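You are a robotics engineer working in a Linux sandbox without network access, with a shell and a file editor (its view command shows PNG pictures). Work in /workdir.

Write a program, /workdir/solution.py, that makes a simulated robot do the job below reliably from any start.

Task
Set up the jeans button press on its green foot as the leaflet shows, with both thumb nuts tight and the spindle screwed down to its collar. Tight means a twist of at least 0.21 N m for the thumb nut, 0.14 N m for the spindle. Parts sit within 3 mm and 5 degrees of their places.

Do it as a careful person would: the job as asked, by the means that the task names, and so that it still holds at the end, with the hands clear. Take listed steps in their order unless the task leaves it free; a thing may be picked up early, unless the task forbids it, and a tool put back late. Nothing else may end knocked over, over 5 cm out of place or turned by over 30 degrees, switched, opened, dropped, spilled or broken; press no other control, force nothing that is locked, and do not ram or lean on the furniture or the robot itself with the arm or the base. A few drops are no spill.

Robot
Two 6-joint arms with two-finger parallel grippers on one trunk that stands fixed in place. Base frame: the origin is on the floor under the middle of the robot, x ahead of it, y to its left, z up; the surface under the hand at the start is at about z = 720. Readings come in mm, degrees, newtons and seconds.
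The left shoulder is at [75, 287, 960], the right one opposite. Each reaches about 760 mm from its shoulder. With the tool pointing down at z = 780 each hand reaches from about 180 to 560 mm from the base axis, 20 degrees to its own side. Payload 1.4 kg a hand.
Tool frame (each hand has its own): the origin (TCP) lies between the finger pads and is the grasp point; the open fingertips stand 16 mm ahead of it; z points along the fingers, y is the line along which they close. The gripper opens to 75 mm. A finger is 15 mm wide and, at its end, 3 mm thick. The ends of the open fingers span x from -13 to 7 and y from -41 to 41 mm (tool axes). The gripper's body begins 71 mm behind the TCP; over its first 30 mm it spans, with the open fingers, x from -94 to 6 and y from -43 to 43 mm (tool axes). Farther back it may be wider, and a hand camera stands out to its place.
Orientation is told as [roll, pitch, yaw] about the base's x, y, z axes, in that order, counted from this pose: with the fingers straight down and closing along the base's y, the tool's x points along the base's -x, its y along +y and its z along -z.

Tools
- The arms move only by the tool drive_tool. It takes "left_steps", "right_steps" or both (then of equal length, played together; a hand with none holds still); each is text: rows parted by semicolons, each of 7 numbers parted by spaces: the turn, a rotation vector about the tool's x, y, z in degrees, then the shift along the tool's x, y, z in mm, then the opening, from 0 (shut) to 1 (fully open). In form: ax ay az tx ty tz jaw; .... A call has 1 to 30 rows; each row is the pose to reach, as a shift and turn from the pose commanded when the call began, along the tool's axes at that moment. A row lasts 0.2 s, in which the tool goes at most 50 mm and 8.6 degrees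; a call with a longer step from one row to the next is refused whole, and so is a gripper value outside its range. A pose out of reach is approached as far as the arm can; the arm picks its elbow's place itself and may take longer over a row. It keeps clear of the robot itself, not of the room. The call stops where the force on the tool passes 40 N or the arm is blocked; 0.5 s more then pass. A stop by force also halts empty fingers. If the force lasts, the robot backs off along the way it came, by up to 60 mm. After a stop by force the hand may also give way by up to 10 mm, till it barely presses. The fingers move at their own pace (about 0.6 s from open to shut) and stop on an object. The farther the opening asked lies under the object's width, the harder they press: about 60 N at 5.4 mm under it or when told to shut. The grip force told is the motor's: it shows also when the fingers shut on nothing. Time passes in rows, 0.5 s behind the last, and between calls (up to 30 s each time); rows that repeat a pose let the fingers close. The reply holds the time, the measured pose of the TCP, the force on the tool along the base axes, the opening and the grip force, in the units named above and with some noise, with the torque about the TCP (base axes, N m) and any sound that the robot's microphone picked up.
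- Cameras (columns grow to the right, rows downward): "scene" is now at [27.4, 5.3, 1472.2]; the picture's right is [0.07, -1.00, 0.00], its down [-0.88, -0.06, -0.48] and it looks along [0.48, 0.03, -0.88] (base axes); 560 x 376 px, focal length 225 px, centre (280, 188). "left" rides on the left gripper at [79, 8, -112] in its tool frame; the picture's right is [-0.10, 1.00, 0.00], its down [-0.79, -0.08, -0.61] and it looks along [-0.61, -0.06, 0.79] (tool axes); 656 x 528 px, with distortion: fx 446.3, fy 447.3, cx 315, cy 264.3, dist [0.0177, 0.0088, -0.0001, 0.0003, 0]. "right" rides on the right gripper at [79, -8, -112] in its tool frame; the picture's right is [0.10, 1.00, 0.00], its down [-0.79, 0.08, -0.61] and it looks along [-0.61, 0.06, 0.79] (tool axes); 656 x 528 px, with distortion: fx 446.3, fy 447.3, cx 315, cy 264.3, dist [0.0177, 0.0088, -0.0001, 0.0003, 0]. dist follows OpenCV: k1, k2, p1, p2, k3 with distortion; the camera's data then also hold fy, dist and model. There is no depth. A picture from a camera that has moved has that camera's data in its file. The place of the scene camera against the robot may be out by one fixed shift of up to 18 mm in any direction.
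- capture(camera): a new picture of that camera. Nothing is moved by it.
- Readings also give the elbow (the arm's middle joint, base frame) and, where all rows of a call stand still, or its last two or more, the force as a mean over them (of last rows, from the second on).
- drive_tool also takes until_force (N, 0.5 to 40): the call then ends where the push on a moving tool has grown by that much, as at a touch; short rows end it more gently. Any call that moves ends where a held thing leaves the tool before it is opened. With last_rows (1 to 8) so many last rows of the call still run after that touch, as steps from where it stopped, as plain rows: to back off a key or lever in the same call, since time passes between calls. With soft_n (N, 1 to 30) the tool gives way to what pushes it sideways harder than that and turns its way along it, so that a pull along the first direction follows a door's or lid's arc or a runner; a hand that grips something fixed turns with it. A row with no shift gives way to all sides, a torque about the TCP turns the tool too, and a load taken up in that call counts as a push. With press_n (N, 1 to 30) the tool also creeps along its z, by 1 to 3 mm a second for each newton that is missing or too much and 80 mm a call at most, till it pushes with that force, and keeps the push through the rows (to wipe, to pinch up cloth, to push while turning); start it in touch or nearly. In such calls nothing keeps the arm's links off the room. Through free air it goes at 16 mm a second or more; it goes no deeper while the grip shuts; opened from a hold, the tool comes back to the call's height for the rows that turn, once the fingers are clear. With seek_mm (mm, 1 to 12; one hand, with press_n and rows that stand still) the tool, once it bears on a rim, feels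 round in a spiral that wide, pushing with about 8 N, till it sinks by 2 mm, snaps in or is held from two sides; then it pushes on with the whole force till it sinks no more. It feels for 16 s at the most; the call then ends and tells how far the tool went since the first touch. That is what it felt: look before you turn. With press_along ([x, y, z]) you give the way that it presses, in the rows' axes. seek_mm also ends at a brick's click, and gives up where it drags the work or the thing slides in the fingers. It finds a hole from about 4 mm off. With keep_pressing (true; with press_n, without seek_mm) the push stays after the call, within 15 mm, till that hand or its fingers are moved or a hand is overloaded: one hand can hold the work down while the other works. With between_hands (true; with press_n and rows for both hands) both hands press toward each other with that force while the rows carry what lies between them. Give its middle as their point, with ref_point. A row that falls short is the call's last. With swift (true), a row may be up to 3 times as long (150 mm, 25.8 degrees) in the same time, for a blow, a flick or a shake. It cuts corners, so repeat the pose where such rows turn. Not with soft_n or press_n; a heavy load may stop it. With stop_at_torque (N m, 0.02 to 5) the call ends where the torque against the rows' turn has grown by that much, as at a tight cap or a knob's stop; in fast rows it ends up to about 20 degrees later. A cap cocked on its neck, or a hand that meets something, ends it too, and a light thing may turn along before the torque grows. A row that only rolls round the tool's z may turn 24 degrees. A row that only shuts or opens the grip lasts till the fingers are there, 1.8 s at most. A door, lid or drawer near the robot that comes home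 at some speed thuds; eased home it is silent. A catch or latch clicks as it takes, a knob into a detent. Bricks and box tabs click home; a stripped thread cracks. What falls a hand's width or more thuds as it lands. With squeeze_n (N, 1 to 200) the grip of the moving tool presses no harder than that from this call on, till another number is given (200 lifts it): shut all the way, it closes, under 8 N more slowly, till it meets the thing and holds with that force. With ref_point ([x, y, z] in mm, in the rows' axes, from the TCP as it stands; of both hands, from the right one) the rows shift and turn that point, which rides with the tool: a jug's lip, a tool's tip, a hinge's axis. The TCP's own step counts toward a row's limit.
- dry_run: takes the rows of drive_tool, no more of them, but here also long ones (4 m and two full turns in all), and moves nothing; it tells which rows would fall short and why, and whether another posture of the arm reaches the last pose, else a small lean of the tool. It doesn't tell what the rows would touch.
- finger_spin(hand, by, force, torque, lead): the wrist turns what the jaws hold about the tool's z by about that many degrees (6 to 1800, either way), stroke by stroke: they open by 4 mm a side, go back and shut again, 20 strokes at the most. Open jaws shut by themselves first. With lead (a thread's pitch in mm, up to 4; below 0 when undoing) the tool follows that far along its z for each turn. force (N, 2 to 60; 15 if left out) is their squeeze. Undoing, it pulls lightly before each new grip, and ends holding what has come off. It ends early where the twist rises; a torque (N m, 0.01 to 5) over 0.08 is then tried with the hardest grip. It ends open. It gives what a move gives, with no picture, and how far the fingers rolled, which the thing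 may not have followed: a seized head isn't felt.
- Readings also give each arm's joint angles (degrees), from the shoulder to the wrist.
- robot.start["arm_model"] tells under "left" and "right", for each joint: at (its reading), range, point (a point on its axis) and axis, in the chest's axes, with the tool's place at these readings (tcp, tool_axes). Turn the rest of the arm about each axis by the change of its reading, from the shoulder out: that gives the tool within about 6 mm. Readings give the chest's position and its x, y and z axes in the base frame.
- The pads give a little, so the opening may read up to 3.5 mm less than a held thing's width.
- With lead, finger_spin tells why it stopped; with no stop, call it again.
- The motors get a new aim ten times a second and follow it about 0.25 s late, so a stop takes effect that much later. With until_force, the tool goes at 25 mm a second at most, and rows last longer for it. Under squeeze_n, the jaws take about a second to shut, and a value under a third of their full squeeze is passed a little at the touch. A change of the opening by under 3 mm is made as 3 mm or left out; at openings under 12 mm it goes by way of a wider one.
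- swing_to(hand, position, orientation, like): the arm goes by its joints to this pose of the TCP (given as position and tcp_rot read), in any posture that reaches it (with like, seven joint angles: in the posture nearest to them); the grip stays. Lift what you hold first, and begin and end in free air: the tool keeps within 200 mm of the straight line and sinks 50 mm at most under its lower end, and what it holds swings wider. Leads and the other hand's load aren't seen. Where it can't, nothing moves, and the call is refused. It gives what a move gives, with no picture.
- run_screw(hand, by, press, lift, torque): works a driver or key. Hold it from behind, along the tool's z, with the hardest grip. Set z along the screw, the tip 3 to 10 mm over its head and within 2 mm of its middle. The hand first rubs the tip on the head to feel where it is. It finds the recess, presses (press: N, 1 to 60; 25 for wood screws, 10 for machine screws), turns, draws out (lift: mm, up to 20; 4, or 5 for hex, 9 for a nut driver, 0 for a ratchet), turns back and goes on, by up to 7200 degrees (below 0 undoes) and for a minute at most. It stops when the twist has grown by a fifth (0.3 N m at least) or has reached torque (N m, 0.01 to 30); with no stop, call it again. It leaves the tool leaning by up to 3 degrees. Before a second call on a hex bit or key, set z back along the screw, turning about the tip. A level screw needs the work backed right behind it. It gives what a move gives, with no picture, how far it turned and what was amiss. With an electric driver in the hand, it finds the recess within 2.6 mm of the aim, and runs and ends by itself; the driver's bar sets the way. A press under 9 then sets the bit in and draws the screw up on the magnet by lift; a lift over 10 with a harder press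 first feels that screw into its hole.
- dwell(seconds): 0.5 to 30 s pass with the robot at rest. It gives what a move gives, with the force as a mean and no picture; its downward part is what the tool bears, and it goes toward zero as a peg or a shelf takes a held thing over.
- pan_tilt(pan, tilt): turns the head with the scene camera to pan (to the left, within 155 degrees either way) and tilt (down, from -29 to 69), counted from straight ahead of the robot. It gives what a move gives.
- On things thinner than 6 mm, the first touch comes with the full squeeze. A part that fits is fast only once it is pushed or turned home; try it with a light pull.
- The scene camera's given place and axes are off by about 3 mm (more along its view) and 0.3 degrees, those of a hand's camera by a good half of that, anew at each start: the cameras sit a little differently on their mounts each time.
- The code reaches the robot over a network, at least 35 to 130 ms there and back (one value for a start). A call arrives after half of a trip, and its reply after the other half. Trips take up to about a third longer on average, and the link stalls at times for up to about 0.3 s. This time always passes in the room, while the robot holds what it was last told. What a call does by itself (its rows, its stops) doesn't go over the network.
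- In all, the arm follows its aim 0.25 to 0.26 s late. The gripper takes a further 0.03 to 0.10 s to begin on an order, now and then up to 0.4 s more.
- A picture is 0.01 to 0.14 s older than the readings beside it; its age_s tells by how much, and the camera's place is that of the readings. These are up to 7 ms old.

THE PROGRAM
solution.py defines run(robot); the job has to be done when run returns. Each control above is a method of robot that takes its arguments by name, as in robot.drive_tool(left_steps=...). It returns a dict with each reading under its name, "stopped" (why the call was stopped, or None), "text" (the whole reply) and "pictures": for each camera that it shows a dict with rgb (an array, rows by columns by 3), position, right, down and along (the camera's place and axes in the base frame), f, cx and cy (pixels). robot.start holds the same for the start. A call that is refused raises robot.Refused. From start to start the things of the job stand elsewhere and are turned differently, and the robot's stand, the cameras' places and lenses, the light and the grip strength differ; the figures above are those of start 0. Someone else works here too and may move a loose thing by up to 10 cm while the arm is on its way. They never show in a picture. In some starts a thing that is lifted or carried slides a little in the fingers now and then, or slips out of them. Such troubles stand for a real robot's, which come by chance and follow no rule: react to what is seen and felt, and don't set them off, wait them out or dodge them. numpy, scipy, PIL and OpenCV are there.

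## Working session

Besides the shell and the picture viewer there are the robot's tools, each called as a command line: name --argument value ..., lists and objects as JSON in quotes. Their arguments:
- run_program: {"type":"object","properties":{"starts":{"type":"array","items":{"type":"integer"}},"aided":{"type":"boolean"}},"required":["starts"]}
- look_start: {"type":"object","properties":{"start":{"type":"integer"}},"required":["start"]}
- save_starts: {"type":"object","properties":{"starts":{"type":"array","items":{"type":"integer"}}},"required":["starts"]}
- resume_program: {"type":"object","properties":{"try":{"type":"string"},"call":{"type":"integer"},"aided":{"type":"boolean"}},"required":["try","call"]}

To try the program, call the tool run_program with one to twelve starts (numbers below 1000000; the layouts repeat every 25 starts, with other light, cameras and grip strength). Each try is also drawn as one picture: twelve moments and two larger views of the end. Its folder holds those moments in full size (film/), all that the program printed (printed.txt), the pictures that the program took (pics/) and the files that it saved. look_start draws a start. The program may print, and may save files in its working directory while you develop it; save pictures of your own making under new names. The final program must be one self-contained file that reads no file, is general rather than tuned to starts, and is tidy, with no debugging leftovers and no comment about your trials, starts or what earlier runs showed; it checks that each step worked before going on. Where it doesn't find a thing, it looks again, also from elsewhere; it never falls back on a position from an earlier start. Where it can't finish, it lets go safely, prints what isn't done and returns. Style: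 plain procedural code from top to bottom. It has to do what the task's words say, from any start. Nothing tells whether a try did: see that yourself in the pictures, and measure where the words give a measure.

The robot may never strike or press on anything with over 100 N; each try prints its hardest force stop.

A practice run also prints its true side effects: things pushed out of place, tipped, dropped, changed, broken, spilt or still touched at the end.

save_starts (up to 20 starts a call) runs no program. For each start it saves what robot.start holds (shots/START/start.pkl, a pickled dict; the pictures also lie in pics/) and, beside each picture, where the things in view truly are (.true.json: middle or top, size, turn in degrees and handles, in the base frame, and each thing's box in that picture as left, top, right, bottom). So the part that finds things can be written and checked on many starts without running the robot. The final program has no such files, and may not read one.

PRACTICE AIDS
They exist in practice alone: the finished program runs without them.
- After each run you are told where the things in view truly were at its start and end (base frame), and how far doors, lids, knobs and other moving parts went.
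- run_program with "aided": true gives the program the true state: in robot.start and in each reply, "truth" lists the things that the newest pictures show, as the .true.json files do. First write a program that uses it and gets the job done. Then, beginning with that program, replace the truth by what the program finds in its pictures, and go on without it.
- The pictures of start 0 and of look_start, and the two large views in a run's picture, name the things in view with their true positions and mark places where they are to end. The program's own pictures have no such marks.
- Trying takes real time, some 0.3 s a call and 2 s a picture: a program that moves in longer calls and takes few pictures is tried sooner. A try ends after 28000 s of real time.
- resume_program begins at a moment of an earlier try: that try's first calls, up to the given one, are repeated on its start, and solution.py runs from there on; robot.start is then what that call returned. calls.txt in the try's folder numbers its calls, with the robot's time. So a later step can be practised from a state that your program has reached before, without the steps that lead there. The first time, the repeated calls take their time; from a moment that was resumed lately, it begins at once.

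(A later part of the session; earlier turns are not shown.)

run_program --starts '[0,1,3,5,7,2]' --aided true

```text
start 0: the program did not end by itself; ended at 1305 s after 866 calls; force stops 0; side effects: press nut1 is still touched; picture: runs/031_start0/film.png
truly, at the start (base frame, mm): cup die middle [437.0, -98.0, 756.0], turned -97.0 degrees; punch plate middle [431.0, 342.0, 743.0], turned -79.0 degrees; bridge middle [257.0, 10.0, 733.0], turned 108.0 degrees; spring sleeve middle [541.0, 149.0, 738.0], turned 28.0 degrees; spring sleeve middle [396.0, 216.0, 738.0], turned -64.0 degrees; thumb nut middle [375.0, -266.0, 728.0], turned -21.0 degrees; thumb nut middle [299.0, -253.0, 728.0], turned 111.0 degrees; spindle middle [426.0, -183.0, 765.0], turned -97.0 degrees; die block middle [431.0, -143.0, 738.0], turned -97.0 degrees; scrap tray middle [417.0, -425.0, 737.0], turned -90.0 degrees; plate rest middle [431.0, 342.0, 731.0], turned -79.0 degrees
truly, at the end (base frame, mm): cup die middle [417.0, 50.0, 742.0], turned -51.0 degrees; punch plate middle [416.0, 50.0, 779.0], turned 90.0 degrees; bridge middle [416.0, 50.0, 825.0], turned 90.0 degrees; spring sleeve middle [417.0, -2.0, 760.0], turned 5.0 degrees; spring sleeve middle [417.0, 101.0, 760.0], turned -83.0 degrees; thumb nut middle [417.0, -2.0, 838.0], turned 111.0 degrees; thumb nut middle [417.0, 102.0, 848.0], turned -45.0 degrees; spindle middle [426.0, -182.0, 765.0], turned -97.0 degrees; plate rest middle [430.0, 341.0, 731.0], turned -79.0 degrees; die block middle [431.0, -142.0, 738.0], turned -97.0 degrees; leaflet middle [752.0, 8.0, 853.0], turned -85.0 degrees; scrap tray middle [417.0, -425.0, 737.0], turned -90.0 degrees; clamp nut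 middle [407.0, -650.0, 869.0], turned -90.0 degrees; grader lid middle [407.0, -650.0, 844.0], turned -90.0 degrees; red sieve middle [407.0, -650.0, 822.0], turned -90.0 degrees; cracked sieve middle [407.0, -650.0, 801.0], turned -90.0 degrees
5 -0.3  0.5  0.6 -0.2] T 0.03 F -1.8 gap 26.4 28.5
[814 1209]   in hand nut 0.63 57 [ 0.1 -0.1  0.3 -0.3 -0.1 -0. ] y 0.6
[814 1209]   press 0.49 49 [-0.3 -0.6 -0.1  0.   0.  -0.1]
[819 1220]     down 1 [ 1.2 -0.2 -0.3] 0.11
[821 1221]   in hand nut 0.58 52 [-0.  -0.1  0.  -0.3 -0.1  0. ] y 0.5
[821 1221]   press 0.9 9 [ 0.2  0.3  0.  -0.   0.   0. ]
[821 1221]    lined [-1.4  0.3  0.4 -0.1  0.  -0.1]
[823 1225]     down 1 [ 0.3 -0.9  3. ] 0.46
[825 1226]   in hand nut 0.61 55 [ 0.  -0.  -0.  -0.2 -0.  -0. ] y 0.5
[825 1226]   press 0.76 16 [ 0.1  0.3 -0.  -0.   0.   0. ]
[825 1226]    lined [-0.4  0.9 -3.1 -0.   0.  -0.3]
[829 1230]   blocked at 4.73 behind 5.31 [ 2.1 -0.5] [0.6, -1.2, 2.4]
[831 1237] turned rise -5.08 xy [3.1 4.1] lag [-0.1  0.4 -0.2  1.6  0.1  0. ] T 0.04 F -2.3 gap 26.4 29.4
[832 1238] pulled rise 2.06 xy [4.3 3.6] lag [-0.  -1.5 -0.6  0.6  0.   0. ] T -0.05 F -2.3 gap 26.4 28.9
[834 1240]   in hand nut 0.63 56 [-0.   0.   0.2 -0.2  0.  -0. ] y 0.5
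[834 1240]   press 0.57 56 [ 0.1 -0.7 -0.5 -0.   0.  -0. ]
The nut: its thread does not take.
[837 1247] TROUBLE nut its thread does not take [([417.0, -2.0, 838.0], 111.0, 0), ([417.0, 102.0, 845.0], -45.0, 179), ([407.0, -650.0, 869.0], -90.0, 0)]
[840 1249]   in hand nut 0.61 54 [-0.  -0.1 -0.  -0.2  0.   0. ] y 0.4
[840 1249]   press 0.65 17 [ 1.3  1.2  1.1 -0.   0.   0. ]
[842 1253]     down 1 [0.6 0.3 0.2] 0.45
[844 1254]   in hand nut 0.61 54 [ 0.  -0.1 -0.  -0.1  0.1 -0. ] y 0.4
[844 1254]   press 1.0 11 [ 0.2 -0.1  0.2  0.  -0.  -0. ]
[844 1254]    lined [-0.5 -0.4  0.1 -0.1  0.  -0.2]
[847 1257]   blocked at 5.66 behind 5.95 [1.1 0.2] [2.5, -3.3, 6.4]
[849 1264] turned rise -4.63 xy [2.  1.9] lag [ 0.1  0.6 -0.5  1.8  0.5 -0. ] T 0.09 F -0.6 gap 26.4 28.1
[850 1265] pulled rise 0.64 xy [3.4 2.5] lag [-0.  -1.4 -0.9  0.9  0.4 -0. ] T 0.02 F -3.5 gap 26.4 29.1
[852 1266]   in hand nut 0.65 58 [-0.1  0.1  0.1 -0.2 -0.1 -0. ] y 0.4
[852 1266]   press 0.49 49 [-0.4 -0.5  0.2  0.  -0.  -0. ]
[856 1276]     down 0 [-0.4  0.5 -1.6] 0.32
[858 1277]   in hand nut 0.58 52 [ 0.  -0.1 -0.1 -0.1  0.  -0. ] y 0.4
[858 1277]   press 0.91 10 [ 0.3  0.6  0.1 -0.   0.   0. ]
[858 1277]    lined [-0.2 -0.4  1.8  0.  -0.  -0.2]
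[861 1284]   blocked at 5.35 behind 6.06 [0.8 0.3] [3.9, -4.4, 5.4]
[863 1295] turned rise -4.26 xy [2.7 2.8] lag [-0.1  0.7 -0.7  2.1  0.5  0. ] T 0.02 F -2.1 gap 26.4 28.8
[864 1304] pulled rise 4.98 xy [3.8 2. ] lag [ 0.  -1.3 -0.3  0.1  0.4 -0.1] T 0.01 F -2.6 gap 26.4 28.5

start 1: the program ran to its end; ended at 681 s after 453 calls; force stops 0; side effects: none; picture: runs/031_start1/film.png
truly, at the start (base frame, mm): cup die middle [566.0, -102.0, 756.0], turned -106.0 degrees; punch plate middle [549.0, 328.0, 743.0], turned -84.0 degrees; bridge middle [343.0, 193.0, 733.0], turned 101.0 degrees; spring sleeve middle [652.0, 336.0, 738.0], turned 149.0 degrees; spring sleeve middle [374.0, 60.0, 738.0], turned -5.0 degrees; thumb nut middle [379.0, -48.0, 728.0], turned -180.0 degrees; thumb nut middle [561.0, 152.0, 728.0], turned 73.0 degrees; spindle middle [542.0, -184.0, 765.0], turned -106.0 degrees; plate rest middle [549.0, 328.0, 731.0], turned -84.0 degrees; die block middle [554.0, -146.0, 738.0], turned -106.0 degrees
truly, at the end (base frame, mm): cup die middle [467.0, 100.0, 742.0], turned -90.0 degrees; punch plate middle [467.0, 100.0, 779.0], turned -90.0 degrees; bridge middle [468.0, 100.0, 825.0], turned 90.0 degrees; spring sleeve middle [467.0, 152.0, 760.0], turned 121.0 degrees; spring sleeve middle [467.0, 48.0, 760.0], turned -13.0 degrees; thumb nut middle [467.0, 48.0, 838.0], turned -75.0 degrees; thumb nut middle [561.0, 152.0, 728.0], turned 73.0 degrees; spindle middle [542.0, -182.0, 765.0], turned -106.0 degrees; leaflet middle [745.0, 42.0, 853.0], turned -88.0 degrees; plate rest middle [549.0, 328.0, 731.0], turned -84.0 degrees; die block middle [553.0, -144.0, 738.0], turned -106.0 degrees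; clamp nut middle [457.0, -600.0, 869.0], turned -90.0 degrees; grader lid middle [457.0, -600.0, 844.0], turned -90.0 degrees; scrap tray middle [467.0, -375.0, 737.0], turned -90.0 degrees; red sieve middle [457.0, -600.0, 822.0], turned -90.0 degrees; cracked sieve middle [457.0, -600.0, 801.0], turned -90.0 degrees
np.float64(0.0), 0)] [512.1 105.6 720. ] [-23.1  38.4   0.    0.    0.    0. ]
The nut: it is not where it was seen.
[429 636] TROUBLE nut it is not where it was seen [([467.0, 48.0, 838.0], -75.0, 0), ([561.0, 152.0, 728.0], 73.0, 0)]
[431 640] survey nut 0.65 [535.  67.] full b 0.90 [ 543. -130.] plate  0.75 [545. 340.]
[431 640] plan {'ease': 0.82, 'name': 'nut', 'hand': 'left', 'tilt': 20, 'yaw': 270.0, 'seat_yaw': 81.16}
[435 647]   near 0.28 [(np.float64(0.0), 0), (np.float64(0.0), 0)] [512.4 104.6 720. ] [-22.7  37.4  -0.    0.    0.    0. ]
The nut: it is not where it was seen.
[435 647] TROUBLE nut it is not where it was seen [([467.0, 48.0, 838.0], -75.0, 0), ([561.0, 152.0, 728.0], 73.0, 0)]
[437 651] survey nut 0.65 [535.  67.] full b 0.90 [ 543. -130.] plate  0.75 [545. 344.]
[437 651] plan {'ease': 0.82, 'name': 'nut', 'hand': 'left', 'tilt': 20, 'yaw': 270.0, 'seat_yaw': 81.16}
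[441 658]   near 0.28 [(np.float64(0.02), 2), (np.float64(0.0), 0)] [514.3 105.1 720.1] [-20.9  37.9   0.1   0.    0.    0. ]
The nut: it is not where it was seen.
[441 658] TROUBLE nut it is not where it was seen [([467.0, 48.0, 838.0], -75.0, 0), ([561.0, 152.0, 728.0], 73.0, 0)]
[443 662] survey nut 0.65 [535.  67.] full b 0.90 [ 543. -130.] plate  0.75 [545. 344.]
[443 662] plan {'ease': 0.82, 'name': 'nut', 'hand': 'left', 'tilt': 20, 'yaw': 270.0, 'seat_yaw': 81.16}
[447 670]   near 0.29 [(np.float64(0.01), 1), (np.float64(0.0), 0)] [512.  105.7 720. ] [-23.3  38.5  -0.   -0.   -0.   -0. ]
The nut: it is not where it was seen.
[447 670] TROUBLE nut it is not where it was seen [([467.0, 48.0, 838.0], -75.0, 0), ([561.0, 152.0, 728.0], 73.0, 0)]
[449 674] survey nut 0.64 [535.  67.] full b 0.90 [ 543. -130.] plate  0.75 [545. 340.]
[449 674] plan {'ease': 0.82, 'name': 'nut', 'hand': 'left', 'tilt': 20, 'yaw': 270.0, 'seat_yaw': 81.16}
[453 681]   near 0.28 [(np.float64(0.0), 0), (np.float64(0.0), 0)] [513.2 104.8 720. ] [-21.9  37.8  -0.    0.    0.    0. ]
The nut: it is not where it was seen.
[453 681] TROUBLE nut it is not where it was seen [([467.0, 48.0, 838.0], -75.0, 0), ([561.0, 152.0, 728.0], 73.0, 0)]
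Traceback (most recent call last):
  File "solution.py", line 1626, in g
    try: f(Spy(robot))
         ~^^^^^^^^^^^^
  File "solution.py", line 1578, in run
    fit_part(name, seat)
    ~~~~~~~~^^^^^^^^^^^^
  File "solution.py", line 1571, in fit_part
    raise Trouble('the %s is not in its place' % name)
<run_path>.Trouble: the nut is not in its place

start 3: the program ran to its end; ended at 1471 s after 970 calls; force stops 4, the hardest at 40 N; side effects: press spindle is still touched; picture: runs/031_start3/film.png
truly, at the start (base frame, mm): cup die middle [541.0, -169.0, 756.0], turned -78.0 degrees; punch plate middle [575.0, 249.0, 743.0], turned -82.0 degrees; bridge middle [446.0, 279.0, 733.0], turned -40.0 degrees; spring sleeve middle [432.0, 173.0, 738.0], turned -99.0 degrees; thumb nut middle [626.0, 65.0, 728.0], turned 127.0 degrees; thumb nut middle [450.0, 87.0, 728.0], turned -9.0 degrees; spindle middle [559.0, -253.0, 765.0], turned -78.0 degrees; plate rest middle [575.0, 249.0, 731.0], turned -82.0 degrees; die block middle [550.0, -213.0, 738.0], turned -78.0 degrees
truly, at the end (base frame, mm): punch plate middle [518.0, 50.0, 779.0], turned -90.0 degrees; bridge middle [517.0, 50.0, 825.0], turned -89.0 degrees; spring sleeve middle [517.0, 102.0, 760.0], turned -20.0 degrees; thumb nut middle [517.0, 102.0, 838.0], turned -171.0 degrees; thumb nut middle [517.0, -2.0, 838.0], turned 13.0 degrees; spindle middle [508.0, 39.0, 880.0], turned 39.0 degrees; plate rest middle [575.0, 249.0, 731.0], turned -82.0 degrees; die block middle [549.0, -212.0, 738.0], turned -78.0 degrees; leaflet middle [861.0, 10.0, 853.0], turned -85.0 degrees
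mmanded pose is now the measured one.
[956 1455] TROUBLE spindle the right hand was stopped: stopped in row 3 (right hand): the force on the tool passed its limit at 40 N (the readings are from after the stop); the commanded pose is now the measured one [([501.0, 40.0, 898.0], 39.0, 1)]
[961 1459]   in hand spindle 0.74 157 [ 0.1  0.2 -0.1 -0.   0.   0. ] y -0.1
[961 1459]   press 0.0 0 [0. 0. 0. 0. 0. 0.]
[963 1462]   STOP stopped in row 3 (right hand): the force on the tool passed its limit at 40 N (the readings are from after the stop); the commanded pose is now the measured one right joints allow a turn about the tool's z of: [0.0, -50.0] | stops so far: 3, the hardest at 40 N | stopped in row 3 (right hand): the force on the tool passed its lim
The spindle: the right hand was stopped: stopped in row 3 (right hand): the force on the tool passed its limit at 40 N (the readings are from after the stop); the commanded pose is now the measured one.
[963 1462] TROUBLE spindle the right hand was stopped: stopped in row 3 (right hand): the force on the tool passed its limit at 40 N (the readings are from after the stop); the commanded pose is now the measured one [([502.0, 36.0, 892.0], 38.0, 2)]
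[968 1467]   in hand spindle 0.71 149 [ 0.   0.   0.1  0.1 -0.   0. ] y -0.1
[968 1467]   press 0.0 0 [0. 0. 0. 0. 0. 0.]
[970 1470]   STOP stopped in row 4 (right hand): the force on the tool passed its limit at 40 N (the readings are from after the stop); the commanded pose is now the measured one right joints allow a turn about the tool's z of: [0.0, -50.0] | stops so far: 4, the hardest at 40 N | stopped in row 4 (right hand): the force on the tool passed its lim
The spindle: the right hand was stopped: stopped in row 4 (right hand): the force on the tool passed its limit at 40 N (the readings are from after the stop); the commanded pose is now the measured one.
[970 1470] TROUBLE spindle the right hand was stopped: stopped in row 4 (right hand): the force on the tool passed its limit at 40 N (the readings are from after the stop); the commanded pose is now the measured one [([504.0, 35.0, 899.0], 38.0, 2)]
Traceback (most recent call last):
  File "solution.py", line 1626, in g
    try: f(Spy(robot))
         ~^^^^^^^^^^^^
  File "solution.py", line 1578, in run
    fit_part(name, seat)
    ~~~~~~~~^^^^^^^^^^^^
  File "solution.py", line 1571, in fit_part
    raise Trouble('the %s is not in its place' % name)
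<run_path>.Trouble: the spindle is not in its place

start 5: the program ran to its end; ended at 112 s after 75 calls; force stops 0; side effects: none; picture: runs/031_start5/film.png
truly, at the start (base frame, mm): cup die middle [541.0, -212.0, 756.0], turned -140.0 degrees; punch plate middle [659.0, 85.0, 743.0], turned -136.0 degrees; bridge middle [624.0, -86.0, 733.0], turned 100.0 degrees; spring sleeve middle [281.0, -52.0, 738.0], turned -177.0 degrees; spring sleeve middle [521.0, 145.0, 738.0], turned 57.0 degrees; thumb nut middle [440.0, 38.0, 728.0], turned 11.0 degrees; thumb nut middle [346.0, 5.0, 728.0], turned 6.0 degrees; spindle middle [476.0, -266.0, 765.0], turned -140.0 degrees; die block middle [507.0, -241.0, 738.0], turned -140.0 degrees; scrap tray middle [136.0, -383.0, 737.0], turned -135.0 degrees; leaflet middle [705.0, -314.0, 853.0], turned -136.0 degrees
truly, at the end (base frame, mm): cup die middle [541.0, -212.0, 756.0], turned -140.0 degrees; punch plate middle [659.0, 85.0, 743.0], turned -136.0 degrees; bridge middle [624.0, -86.0, 733.0], turned 100.0 degrees; spring sleeve middle [281.0, -52.0, 738.0], turned -177.0 degrees; spring sleeve middle [521.0, 145.0, 738.0], turned 57.0 degrees; thumb nut middle [440.0, 38.0, 728.0], turned 11.0 degrees; thumb nut middle [346.0, 5.0, 728.0], turned 6.0 degrees; spindle middle [476.0, -266.0, 765.0], turned -140.0 degrees; die block middle [507.0, -241.0, 738.0], turned -140.0 degrees; leaflet middle [705.0, -314.0, 853.0], turned -136.0 degrees; scrap tray middle [136.0, -383.0, 737.0], turned -135.0 degrees
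 not where it was seen.
[57 84] TROUBLE die it is not where it was seen [([541.0, -212.0, 756.0], -140.0, 0), ([507.0, -241.0, 738.0], -140.0, 0)]
[59 87] survey bridge 0.96 [625. -83.] sleeve 0.91 [524. 149.] sleeve 0.85 [279. -52.] nut 0.94 [440.  39.] nut 0.93 [346.   6.] full b 0.92 [ 505. -242.] plate  0.92 [660.  89.]
[59 87] plan {'ease': 0.45, 'name': 'die', 'hand': 'right', 'tilt': 20, 'yaw': 19.0, 'seat_yaw': 315.17}
[63 93]   near 0.84 [(np.float64(0.87), 359), (np.float64(0.88), 362)] [ 508.5 -238.8  717.6] [-4.7 -0.3 -2.4  0.4 -0.1  0.9]
[63 93]   near 0.75 [(0.0, 0), (0.0, 0)] [ 542.9 -211.1  753.6] [ 0.9  1.  -0.   0.   0.   0. ]
The die: it is not where it was seen.
[63 93] TROUBLE die it is not where it was seen [([541.0, -212.0, 756.0], -140.0, 0), ([507.0, -241.0, 738.0], -140.0, 0)]
[65 96] survey bridge 0.96 [625. -84.] sleeve 0.91 [524. 149.] sleeve 0.85 [279. -52.] nut 0.94 [441.  39.] nut 0.93 [346.   6.] full b 0.92 [ 505. -242.] plate  0.92 [661.  90.]
[65 96] plan {'ease': 0.45, 'name': 'die', 'hand': 'right', 'tilt': 20, 'yaw': 19.0, 'seat_yaw': 315.17}
[69 102]   near 0.84 [(np.float64(0.86), 373), (np.float64(0.86), 373)] [ 508.3 -239.   717.5] [-4.5 -0.3 -2.5  0.3 -0.   1. ]
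[69 102]   near 0.77 [(0.0, 0), (0.0, 0)] [ 542.7 -210.   753.5] [-0.  0.  0.  0.  0.  0.]
The die: it is not where it was seen.
[69 102] TROUBLE die it is not where it was seen [([541.0, -212.0, 756.0], -140.0, 0), ([507.0, -241.0, 738.0], -140.0, 0)]
[71 105] survey bridge 0.96 [625. -84.] sleeve 0.91 [524. 149.] sleeve 0.85 [279. -52.] nut 0.94 [441.  39.] nut 0.92 [342.   6.] full b 0.93 [ 505. -242.] plate  0.91 [660.  90.]
[71 105] plan {'ease': 0.45, 'name': 'die', 'hand': 'right', 'tilt': 20, 'yaw': 19.0, 'seat_yaw': 315.17}
[75 111]   near 0.83 [(np.float64(0.9), 342), (np.float64(0.9), 341)] [ 508.2 -239.2  717.6] [-4.3 -0.2 -2.4  0.2 -0.1  1. ]
[75 111]   near 0.79 [(0.0, 0), (0.0, 0)] [ 542.6 -210.1  753.5] [-0. -0.  0.  0.  0.  0.]
The die: it is not where it was seen.
[75 111] TROUBLE die it is not where it was seen [([541.0, -212.0, 756.0], -140.0, 0), ([507.0, -241.0, 738.0], -140.0, 0)]
Traceback (most recent call last):
  File "solution.py", line 1626, in g
    try: f(Spy(robot))
         ~^^^^^^^^^^^^
  File "solution.py", line 1578, in run
    fit_part(name, seat)
    ~~~~~~~~^^^^^^^^^^^^
  File "solution.py", line 1571, in fit_part
    raise Trouble('the %s is not in its place' % name)
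<run_path>.Trouble: the die is not in its place

start 7: the program ran to its end; ended at 118 s after 75 calls; force stops 0; side effects: none; picture: runs/031_start7/film.png
truly, at the start (base frame, mm): cup die middle [542.0, -54.0, 756.0], turned -111.0 degrees; punch plate middle [448.0, 249.0, 743.0], turned -70.0 degrees; bridge middle [296.0, 318.0, 733.0], turned 114.0 degrees; spring sleeve middle [491.0, 357.0, 738.0], turned -73.0 degrees; spring sleeve middle [527.0, 167.0, 738.0], turned -37.0 degrees; thumb nut middle [412.0, -292.0, 728.0], turned -154.0 degrees; thumb nut middle [517.0, 57.0, 728.0], turned -39.0 degrees; spindle middle [511.0, -133.0, 765.0], turned -111.0 degrees; plate rest middle [448.0, 249.0, 731.0], turned -70.0 degrees; die block middle [525.0, -96.0, 738.0], turned -111.0 degrees
truly, at the end (base frame, mm): cup die middle [542.0, -54.0, 756.0], turned -111.0 degrees; punch plate middle [448.0, 249.0, 743.0], turned -70.0 degrees; bridge middle [296.0, 318.0, 733.0], turned 114.0 degrees; spring sleeve middle [491.0, 357.0, 738.0], turned -73.0 degrees; spring sleeve middle [527.0, 167.0, 738.0], turned -37.0 degrees; thumb nut middle [412.0, -292.0, 728.0], turned -154.0 degrees; thumb nut middle [517.0, 57.0, 728.0], turned -39.0 degrees; spindle middle [511.0, -133.0, 765.0], turned -111.0 degrees; die block middle [525.0, -96.0, 738.0], turned -111.0 degrees; scrap tray middle [417.0, -425.0, 737.0], turned -90.0 degrees; leaflet middle [735.0, 19.0, 853.0], turned -91.0 degrees; plate rest middle [448.0, 249.0, 731.0], turned -70.0 degrees
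0.  0.  0.  0.]
The die: it is not where it was seen.
[57 89] TROUBLE die it is not where it was seen [([542.0, -54.0, 756.0], -111.0, 0), ([525.0, -96.0, 738.0], -111.0, 0)]
[59 92] survey bridge 0.96 [302. 316.] sleeve 0.90 [536. 166.] sleeve 0.90 [499. 356.] nut 0.95 [524.  54.] nut 0.94 [ 420. -293.] full b 0.94 [532. -98.] plate  0.90 [451. 249.]
[59 92] plan {'ease': 0.48, 'name': 'die', 'hand': 'right', 'tilt': 20, 'yaw': 19.0, 'seat_yaw': 359.38}
[63 99]   near 0.86 [(np.float64(0.87), 367), (np.float64(0.87), 367)] [530.6 -99.  717.1] [ 1.2 -1.3 -2.9  0.3 -0.3 -0.7]
[63 99]   near 0.76 [(0.0, 0), (0.0, 0)] [547.1 -56.9 752.8] [ 0.  0. -0.  0.  0.  0.]
The die: it is not where it was seen.
[63 99] TROUBLE die it is not where it was seen [([542.0, -54.0, 756.0], -111.0, 0), ([525.0, -96.0, 738.0], -111.0, 0)]
[65 102] survey bridge 0.96 [302. 315.] sleeve 0.91 [499. 357.] sleeve 0.90 [536. 166.] nut 0.95 [523.  55.] nut 0.94 [ 420. -293.] full b 0.94 [532. -98.] plate  0.90 [452. 248.]
[65 102] plan {'ease': 0.48, 'name': 'die', 'hand': 'right', 'tilt': 20, 'yaw': 19.0, 'seat_yaw': 359.38}
[69 108]   near 0.86 [(np.float64(0.9), 387), (np.float64(0.9), 388)] [530.4 -99.3 716.7] [ 1.8 -1.2 -3.3  0.3 -0.3 -0.7]
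[69 108]   near 0.77 [(0.0, 0), (0.0, 0)] [546.9 -57.3 752.4] [-0.  0. -0.  0.  0.  0.]
The die: it is not where it was seen.
[69 108] TROUBLE die it is not where it was seen [([542.0, -54.0, 756.0], -111.0, 0), ([525.0, -96.0, 738.0], -111.0, 0)]
[71 112] survey bridge 0.95 [302. 316.] sleeve 0.91 [536. 166.] sleeve 0.90 [499. 356.] nut 0.95 [523.  54.] nut 0.94 [ 420. -293.] full b 0.94 [532. -98.] plate  0.90 [452. 248.]
[71 112] plan {'ease': 0.48, 'name': 'die', 'hand': 'right', 'tilt': 20, 'yaw': 19.0, 'seat_yaw': 359.38}
[75 118]   near 0.86 [(np.float64(0.84), 360), (np.float64(0.84), 360)] [530.  -99.1 716.2] [ 1.2 -1.7 -3.8  0.  -0.1 -0.6]
[75 118]   near 0.78 [(0.0, 0), (0.0, 0)] [546.5 -57.1 752.1] [-0.  0.  0.  0.  0.  0.]
The die: it is not where it was seen.
[75 118] TROUBLE die it is not where it was seen [([542.0, -54.0, 756.0], -111.0, 0), ([525.0, -96.0, 738.0], -111.0, 0)]
Traceback (most recent call last):
  File "solution.py", line 1626, in g
    try: f(Spy(robot))
         ~^^^^^^^^^^^^
  File "solution.py", line 1578, in run
    fit_part(name, seat)
    ~~~~~~~~^^^^^^^^^^^^
  File "solution.py", line 1571, in fit_part
    raise Trouble('the %s is not in its place' % name)
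<run_path>.Trouble: the die is not in its place

start 2: the program ran to its end; ended at 114 s after 75 calls; force stops 0; side effects: none; picture: runs/031_start2/film.png
truly, at the start (base frame, mm): cup die middle [496.0, -81.0, 756.0], turned -109.0 degrees; punch plate middle [455.0, 237.0, 743.0], turned -74.0 degrees; bridge middle [558.0, 76.0, 733.0], turned -12.0 degrees; spring sleeve middle [263.0, 108.0, 738.0], turned 20.0 degrees; spring sleeve middle [462.0, 346.0, 738.0], turned -69.0 degrees; thumb nut middle [353.0, -103.0, 728.0], turned 59.0 degrees; thumb nut middle [340.0, -181.0, 728.0], turned 149.0 degrees; spindle middle [468.0, -161.0, 765.0], turned -109.0 degrees; die block middle [481.0, -123.0, 738.0], turned -109.0 degrees; plate rest middle [455.0, 237.0, 731.0], turned -74.0 degrees; scrap tray middle [417.0, -425.0, 737.0], turned -90.0 degrees
truly, at the end (base frame, mm): cup die middle [496.0, -81.0, 756.0], turned -109.0 degrees; punch plate middle [455.0, 237.0, 743.0], turned -74.0 degrees; bridge middle [558.0, 76.0, 733.0], turned -12.0 degrees; spring sleeve middle [263.0, 108.0, 738.0], turned 20.0 degrees; spring sleeve middle [462.0, 346.0, 738.0], turned -69.0 degrees; thumb nut middle [353.0, -103.0, 728.0], turned 59.0 degrees; thumb nut middle [340.0, -181.0, 728.0], turned 149.0 degrees; spindle middle [468.0, -161.0, 765.0], turned -109.0 degrees; die block middle [481.0, -123.0, 738.0], turned -109.0 degrees; scrap tray middle [417.0, -425.0, 737.0], turned -90.0 degrees; leaflet middle [767.0, 24.0, 853.0], turned -86.0 degrees; plate rest middle [455.0, 237.0, 731.0], turned -74.0 degrees
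is not where it was seen.
[57 86] TROUBLE die it is not where it was seen [([496.0, -81.0, 756.0], -109.0, 0), ([481.0, -123.0, 738.0], -109.0, 0)]
[59 89] survey bridge 0.96 [557.  76.] sleeve 0.91 [462. 350.] sleeve 0.83 [262. 110.] nut 0.93 [ 336. -182.] nut 0.91 [ 349. -103.] full b 0.94 [ 480. -125.] plate  0.91 [452. 238.]
[59 89] plan {'ease': 0.48, 'name': 'die', 'hand': 'right', 'tilt': 20, 'yaw': 22.0, 'seat_yaw': 359.68}
[63 95]   near 0.87 [(np.float64(0.9), 360), (np.float64(0.9), 361)] [ 478.4 -123.8  717. ] [-1.1 -1.6 -3.   0.3 -0.4 -1.5]
[63 95]   near 0.76 [(0.0, 0), (0.0, 0)] [495.  -82.1 752.7] [ 0.4  1.9 -0.   0.   0.   0. ]
The die: it is not where it was seen.
[63 95] TROUBLE die it is not where it was seen [([496.0, -81.0, 756.0], -109.0, 0), ([481.0, -123.0, 738.0], -109.0, 0)]
[65 98] survey bridge 0.96 [556.  79.] sleeve 0.91 [462. 350.] sleeve 0.83 [262. 110.] nut 0.93 [ 335. -182.] nut 0.92 [ 349. -103.] full b 0.94 [ 480. -125.] plate  0.91 [452. 238.]
[65 98] plan {'ease': 0.48, 'name': 'die', 'hand': 'right', 'tilt': 20, 'yaw': 29.0, 'seat_yaw': 359.68}
[69 105]   near 0.89 [(np.float64(0.89), 379), (np.float64(0.89), 376)] [ 478.2 -124.2  716.8] [-0.3 -1.7 -3.2  0.2 -0.4  1.5]
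[69 105]   near 0.76 [(0.0, 0), (0.0, 0)] [493.2 -81.5 752.5] [-0.  0.  0.  0.  0.  0.]
The die: it is not where it was seen.
[69 105] TROUBLE die it is not where it was seen [([496.0, -81.0, 756.0], -109.0, 0), ([481.0, -123.0, 738.0], -109.0, 0)]
[71 108] survey bridge 0.96 [557.  76.] sleeve 0.91 [462. 350.] sleeve 0.83 [262. 110.] nut 0.93 [ 336. -182.] nut 0.92 [ 349. -103.] full b 0.94 [ 480. -125.] plate  0.91 [452. 238.]
[71 108] plan {'ease': 0.48, 'name': 'die', 'hand': 'right', 'tilt': 20, 'yaw': 29.0, 'seat_yaw': 359.68}
[75 114]   near 0.88 [(np.float64(0.81), 350), (np.float64(0.8), 348)] [ 478.1 -124.2  716.5] [-0.5 -1.7 -3.5  0.2 -0.3  1.6]
[75 114]   near 0.77 [(0.0, 0), (0.0, 0)] [493.  -81.5 752.2] [-0.  0.  0.  0.  0.  0.]
The die: it is not where it was seen.
[75 114] TROUBLE die it is not where it was seen [([496.0, -81.0, 756.0], -109.0, 0), ([481.0, -123.0, 738.0], -109.0, 0)]
Traceback (most recent call last):
  File "solution.py", line 1626, in g
    try: f(Spy(robot))
         ~^^^^^^^^^^^^
  File "solution.py", line 1578, in run
    fit_part(name, seat)
    ~~~~~~~~^^^^^^^^^^^^
  File "solution.py", line 1571, in fit_part
    raise Trouble('the %s is not in its place' % name)
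<run_path>.Trouble: the die is not in its place
```

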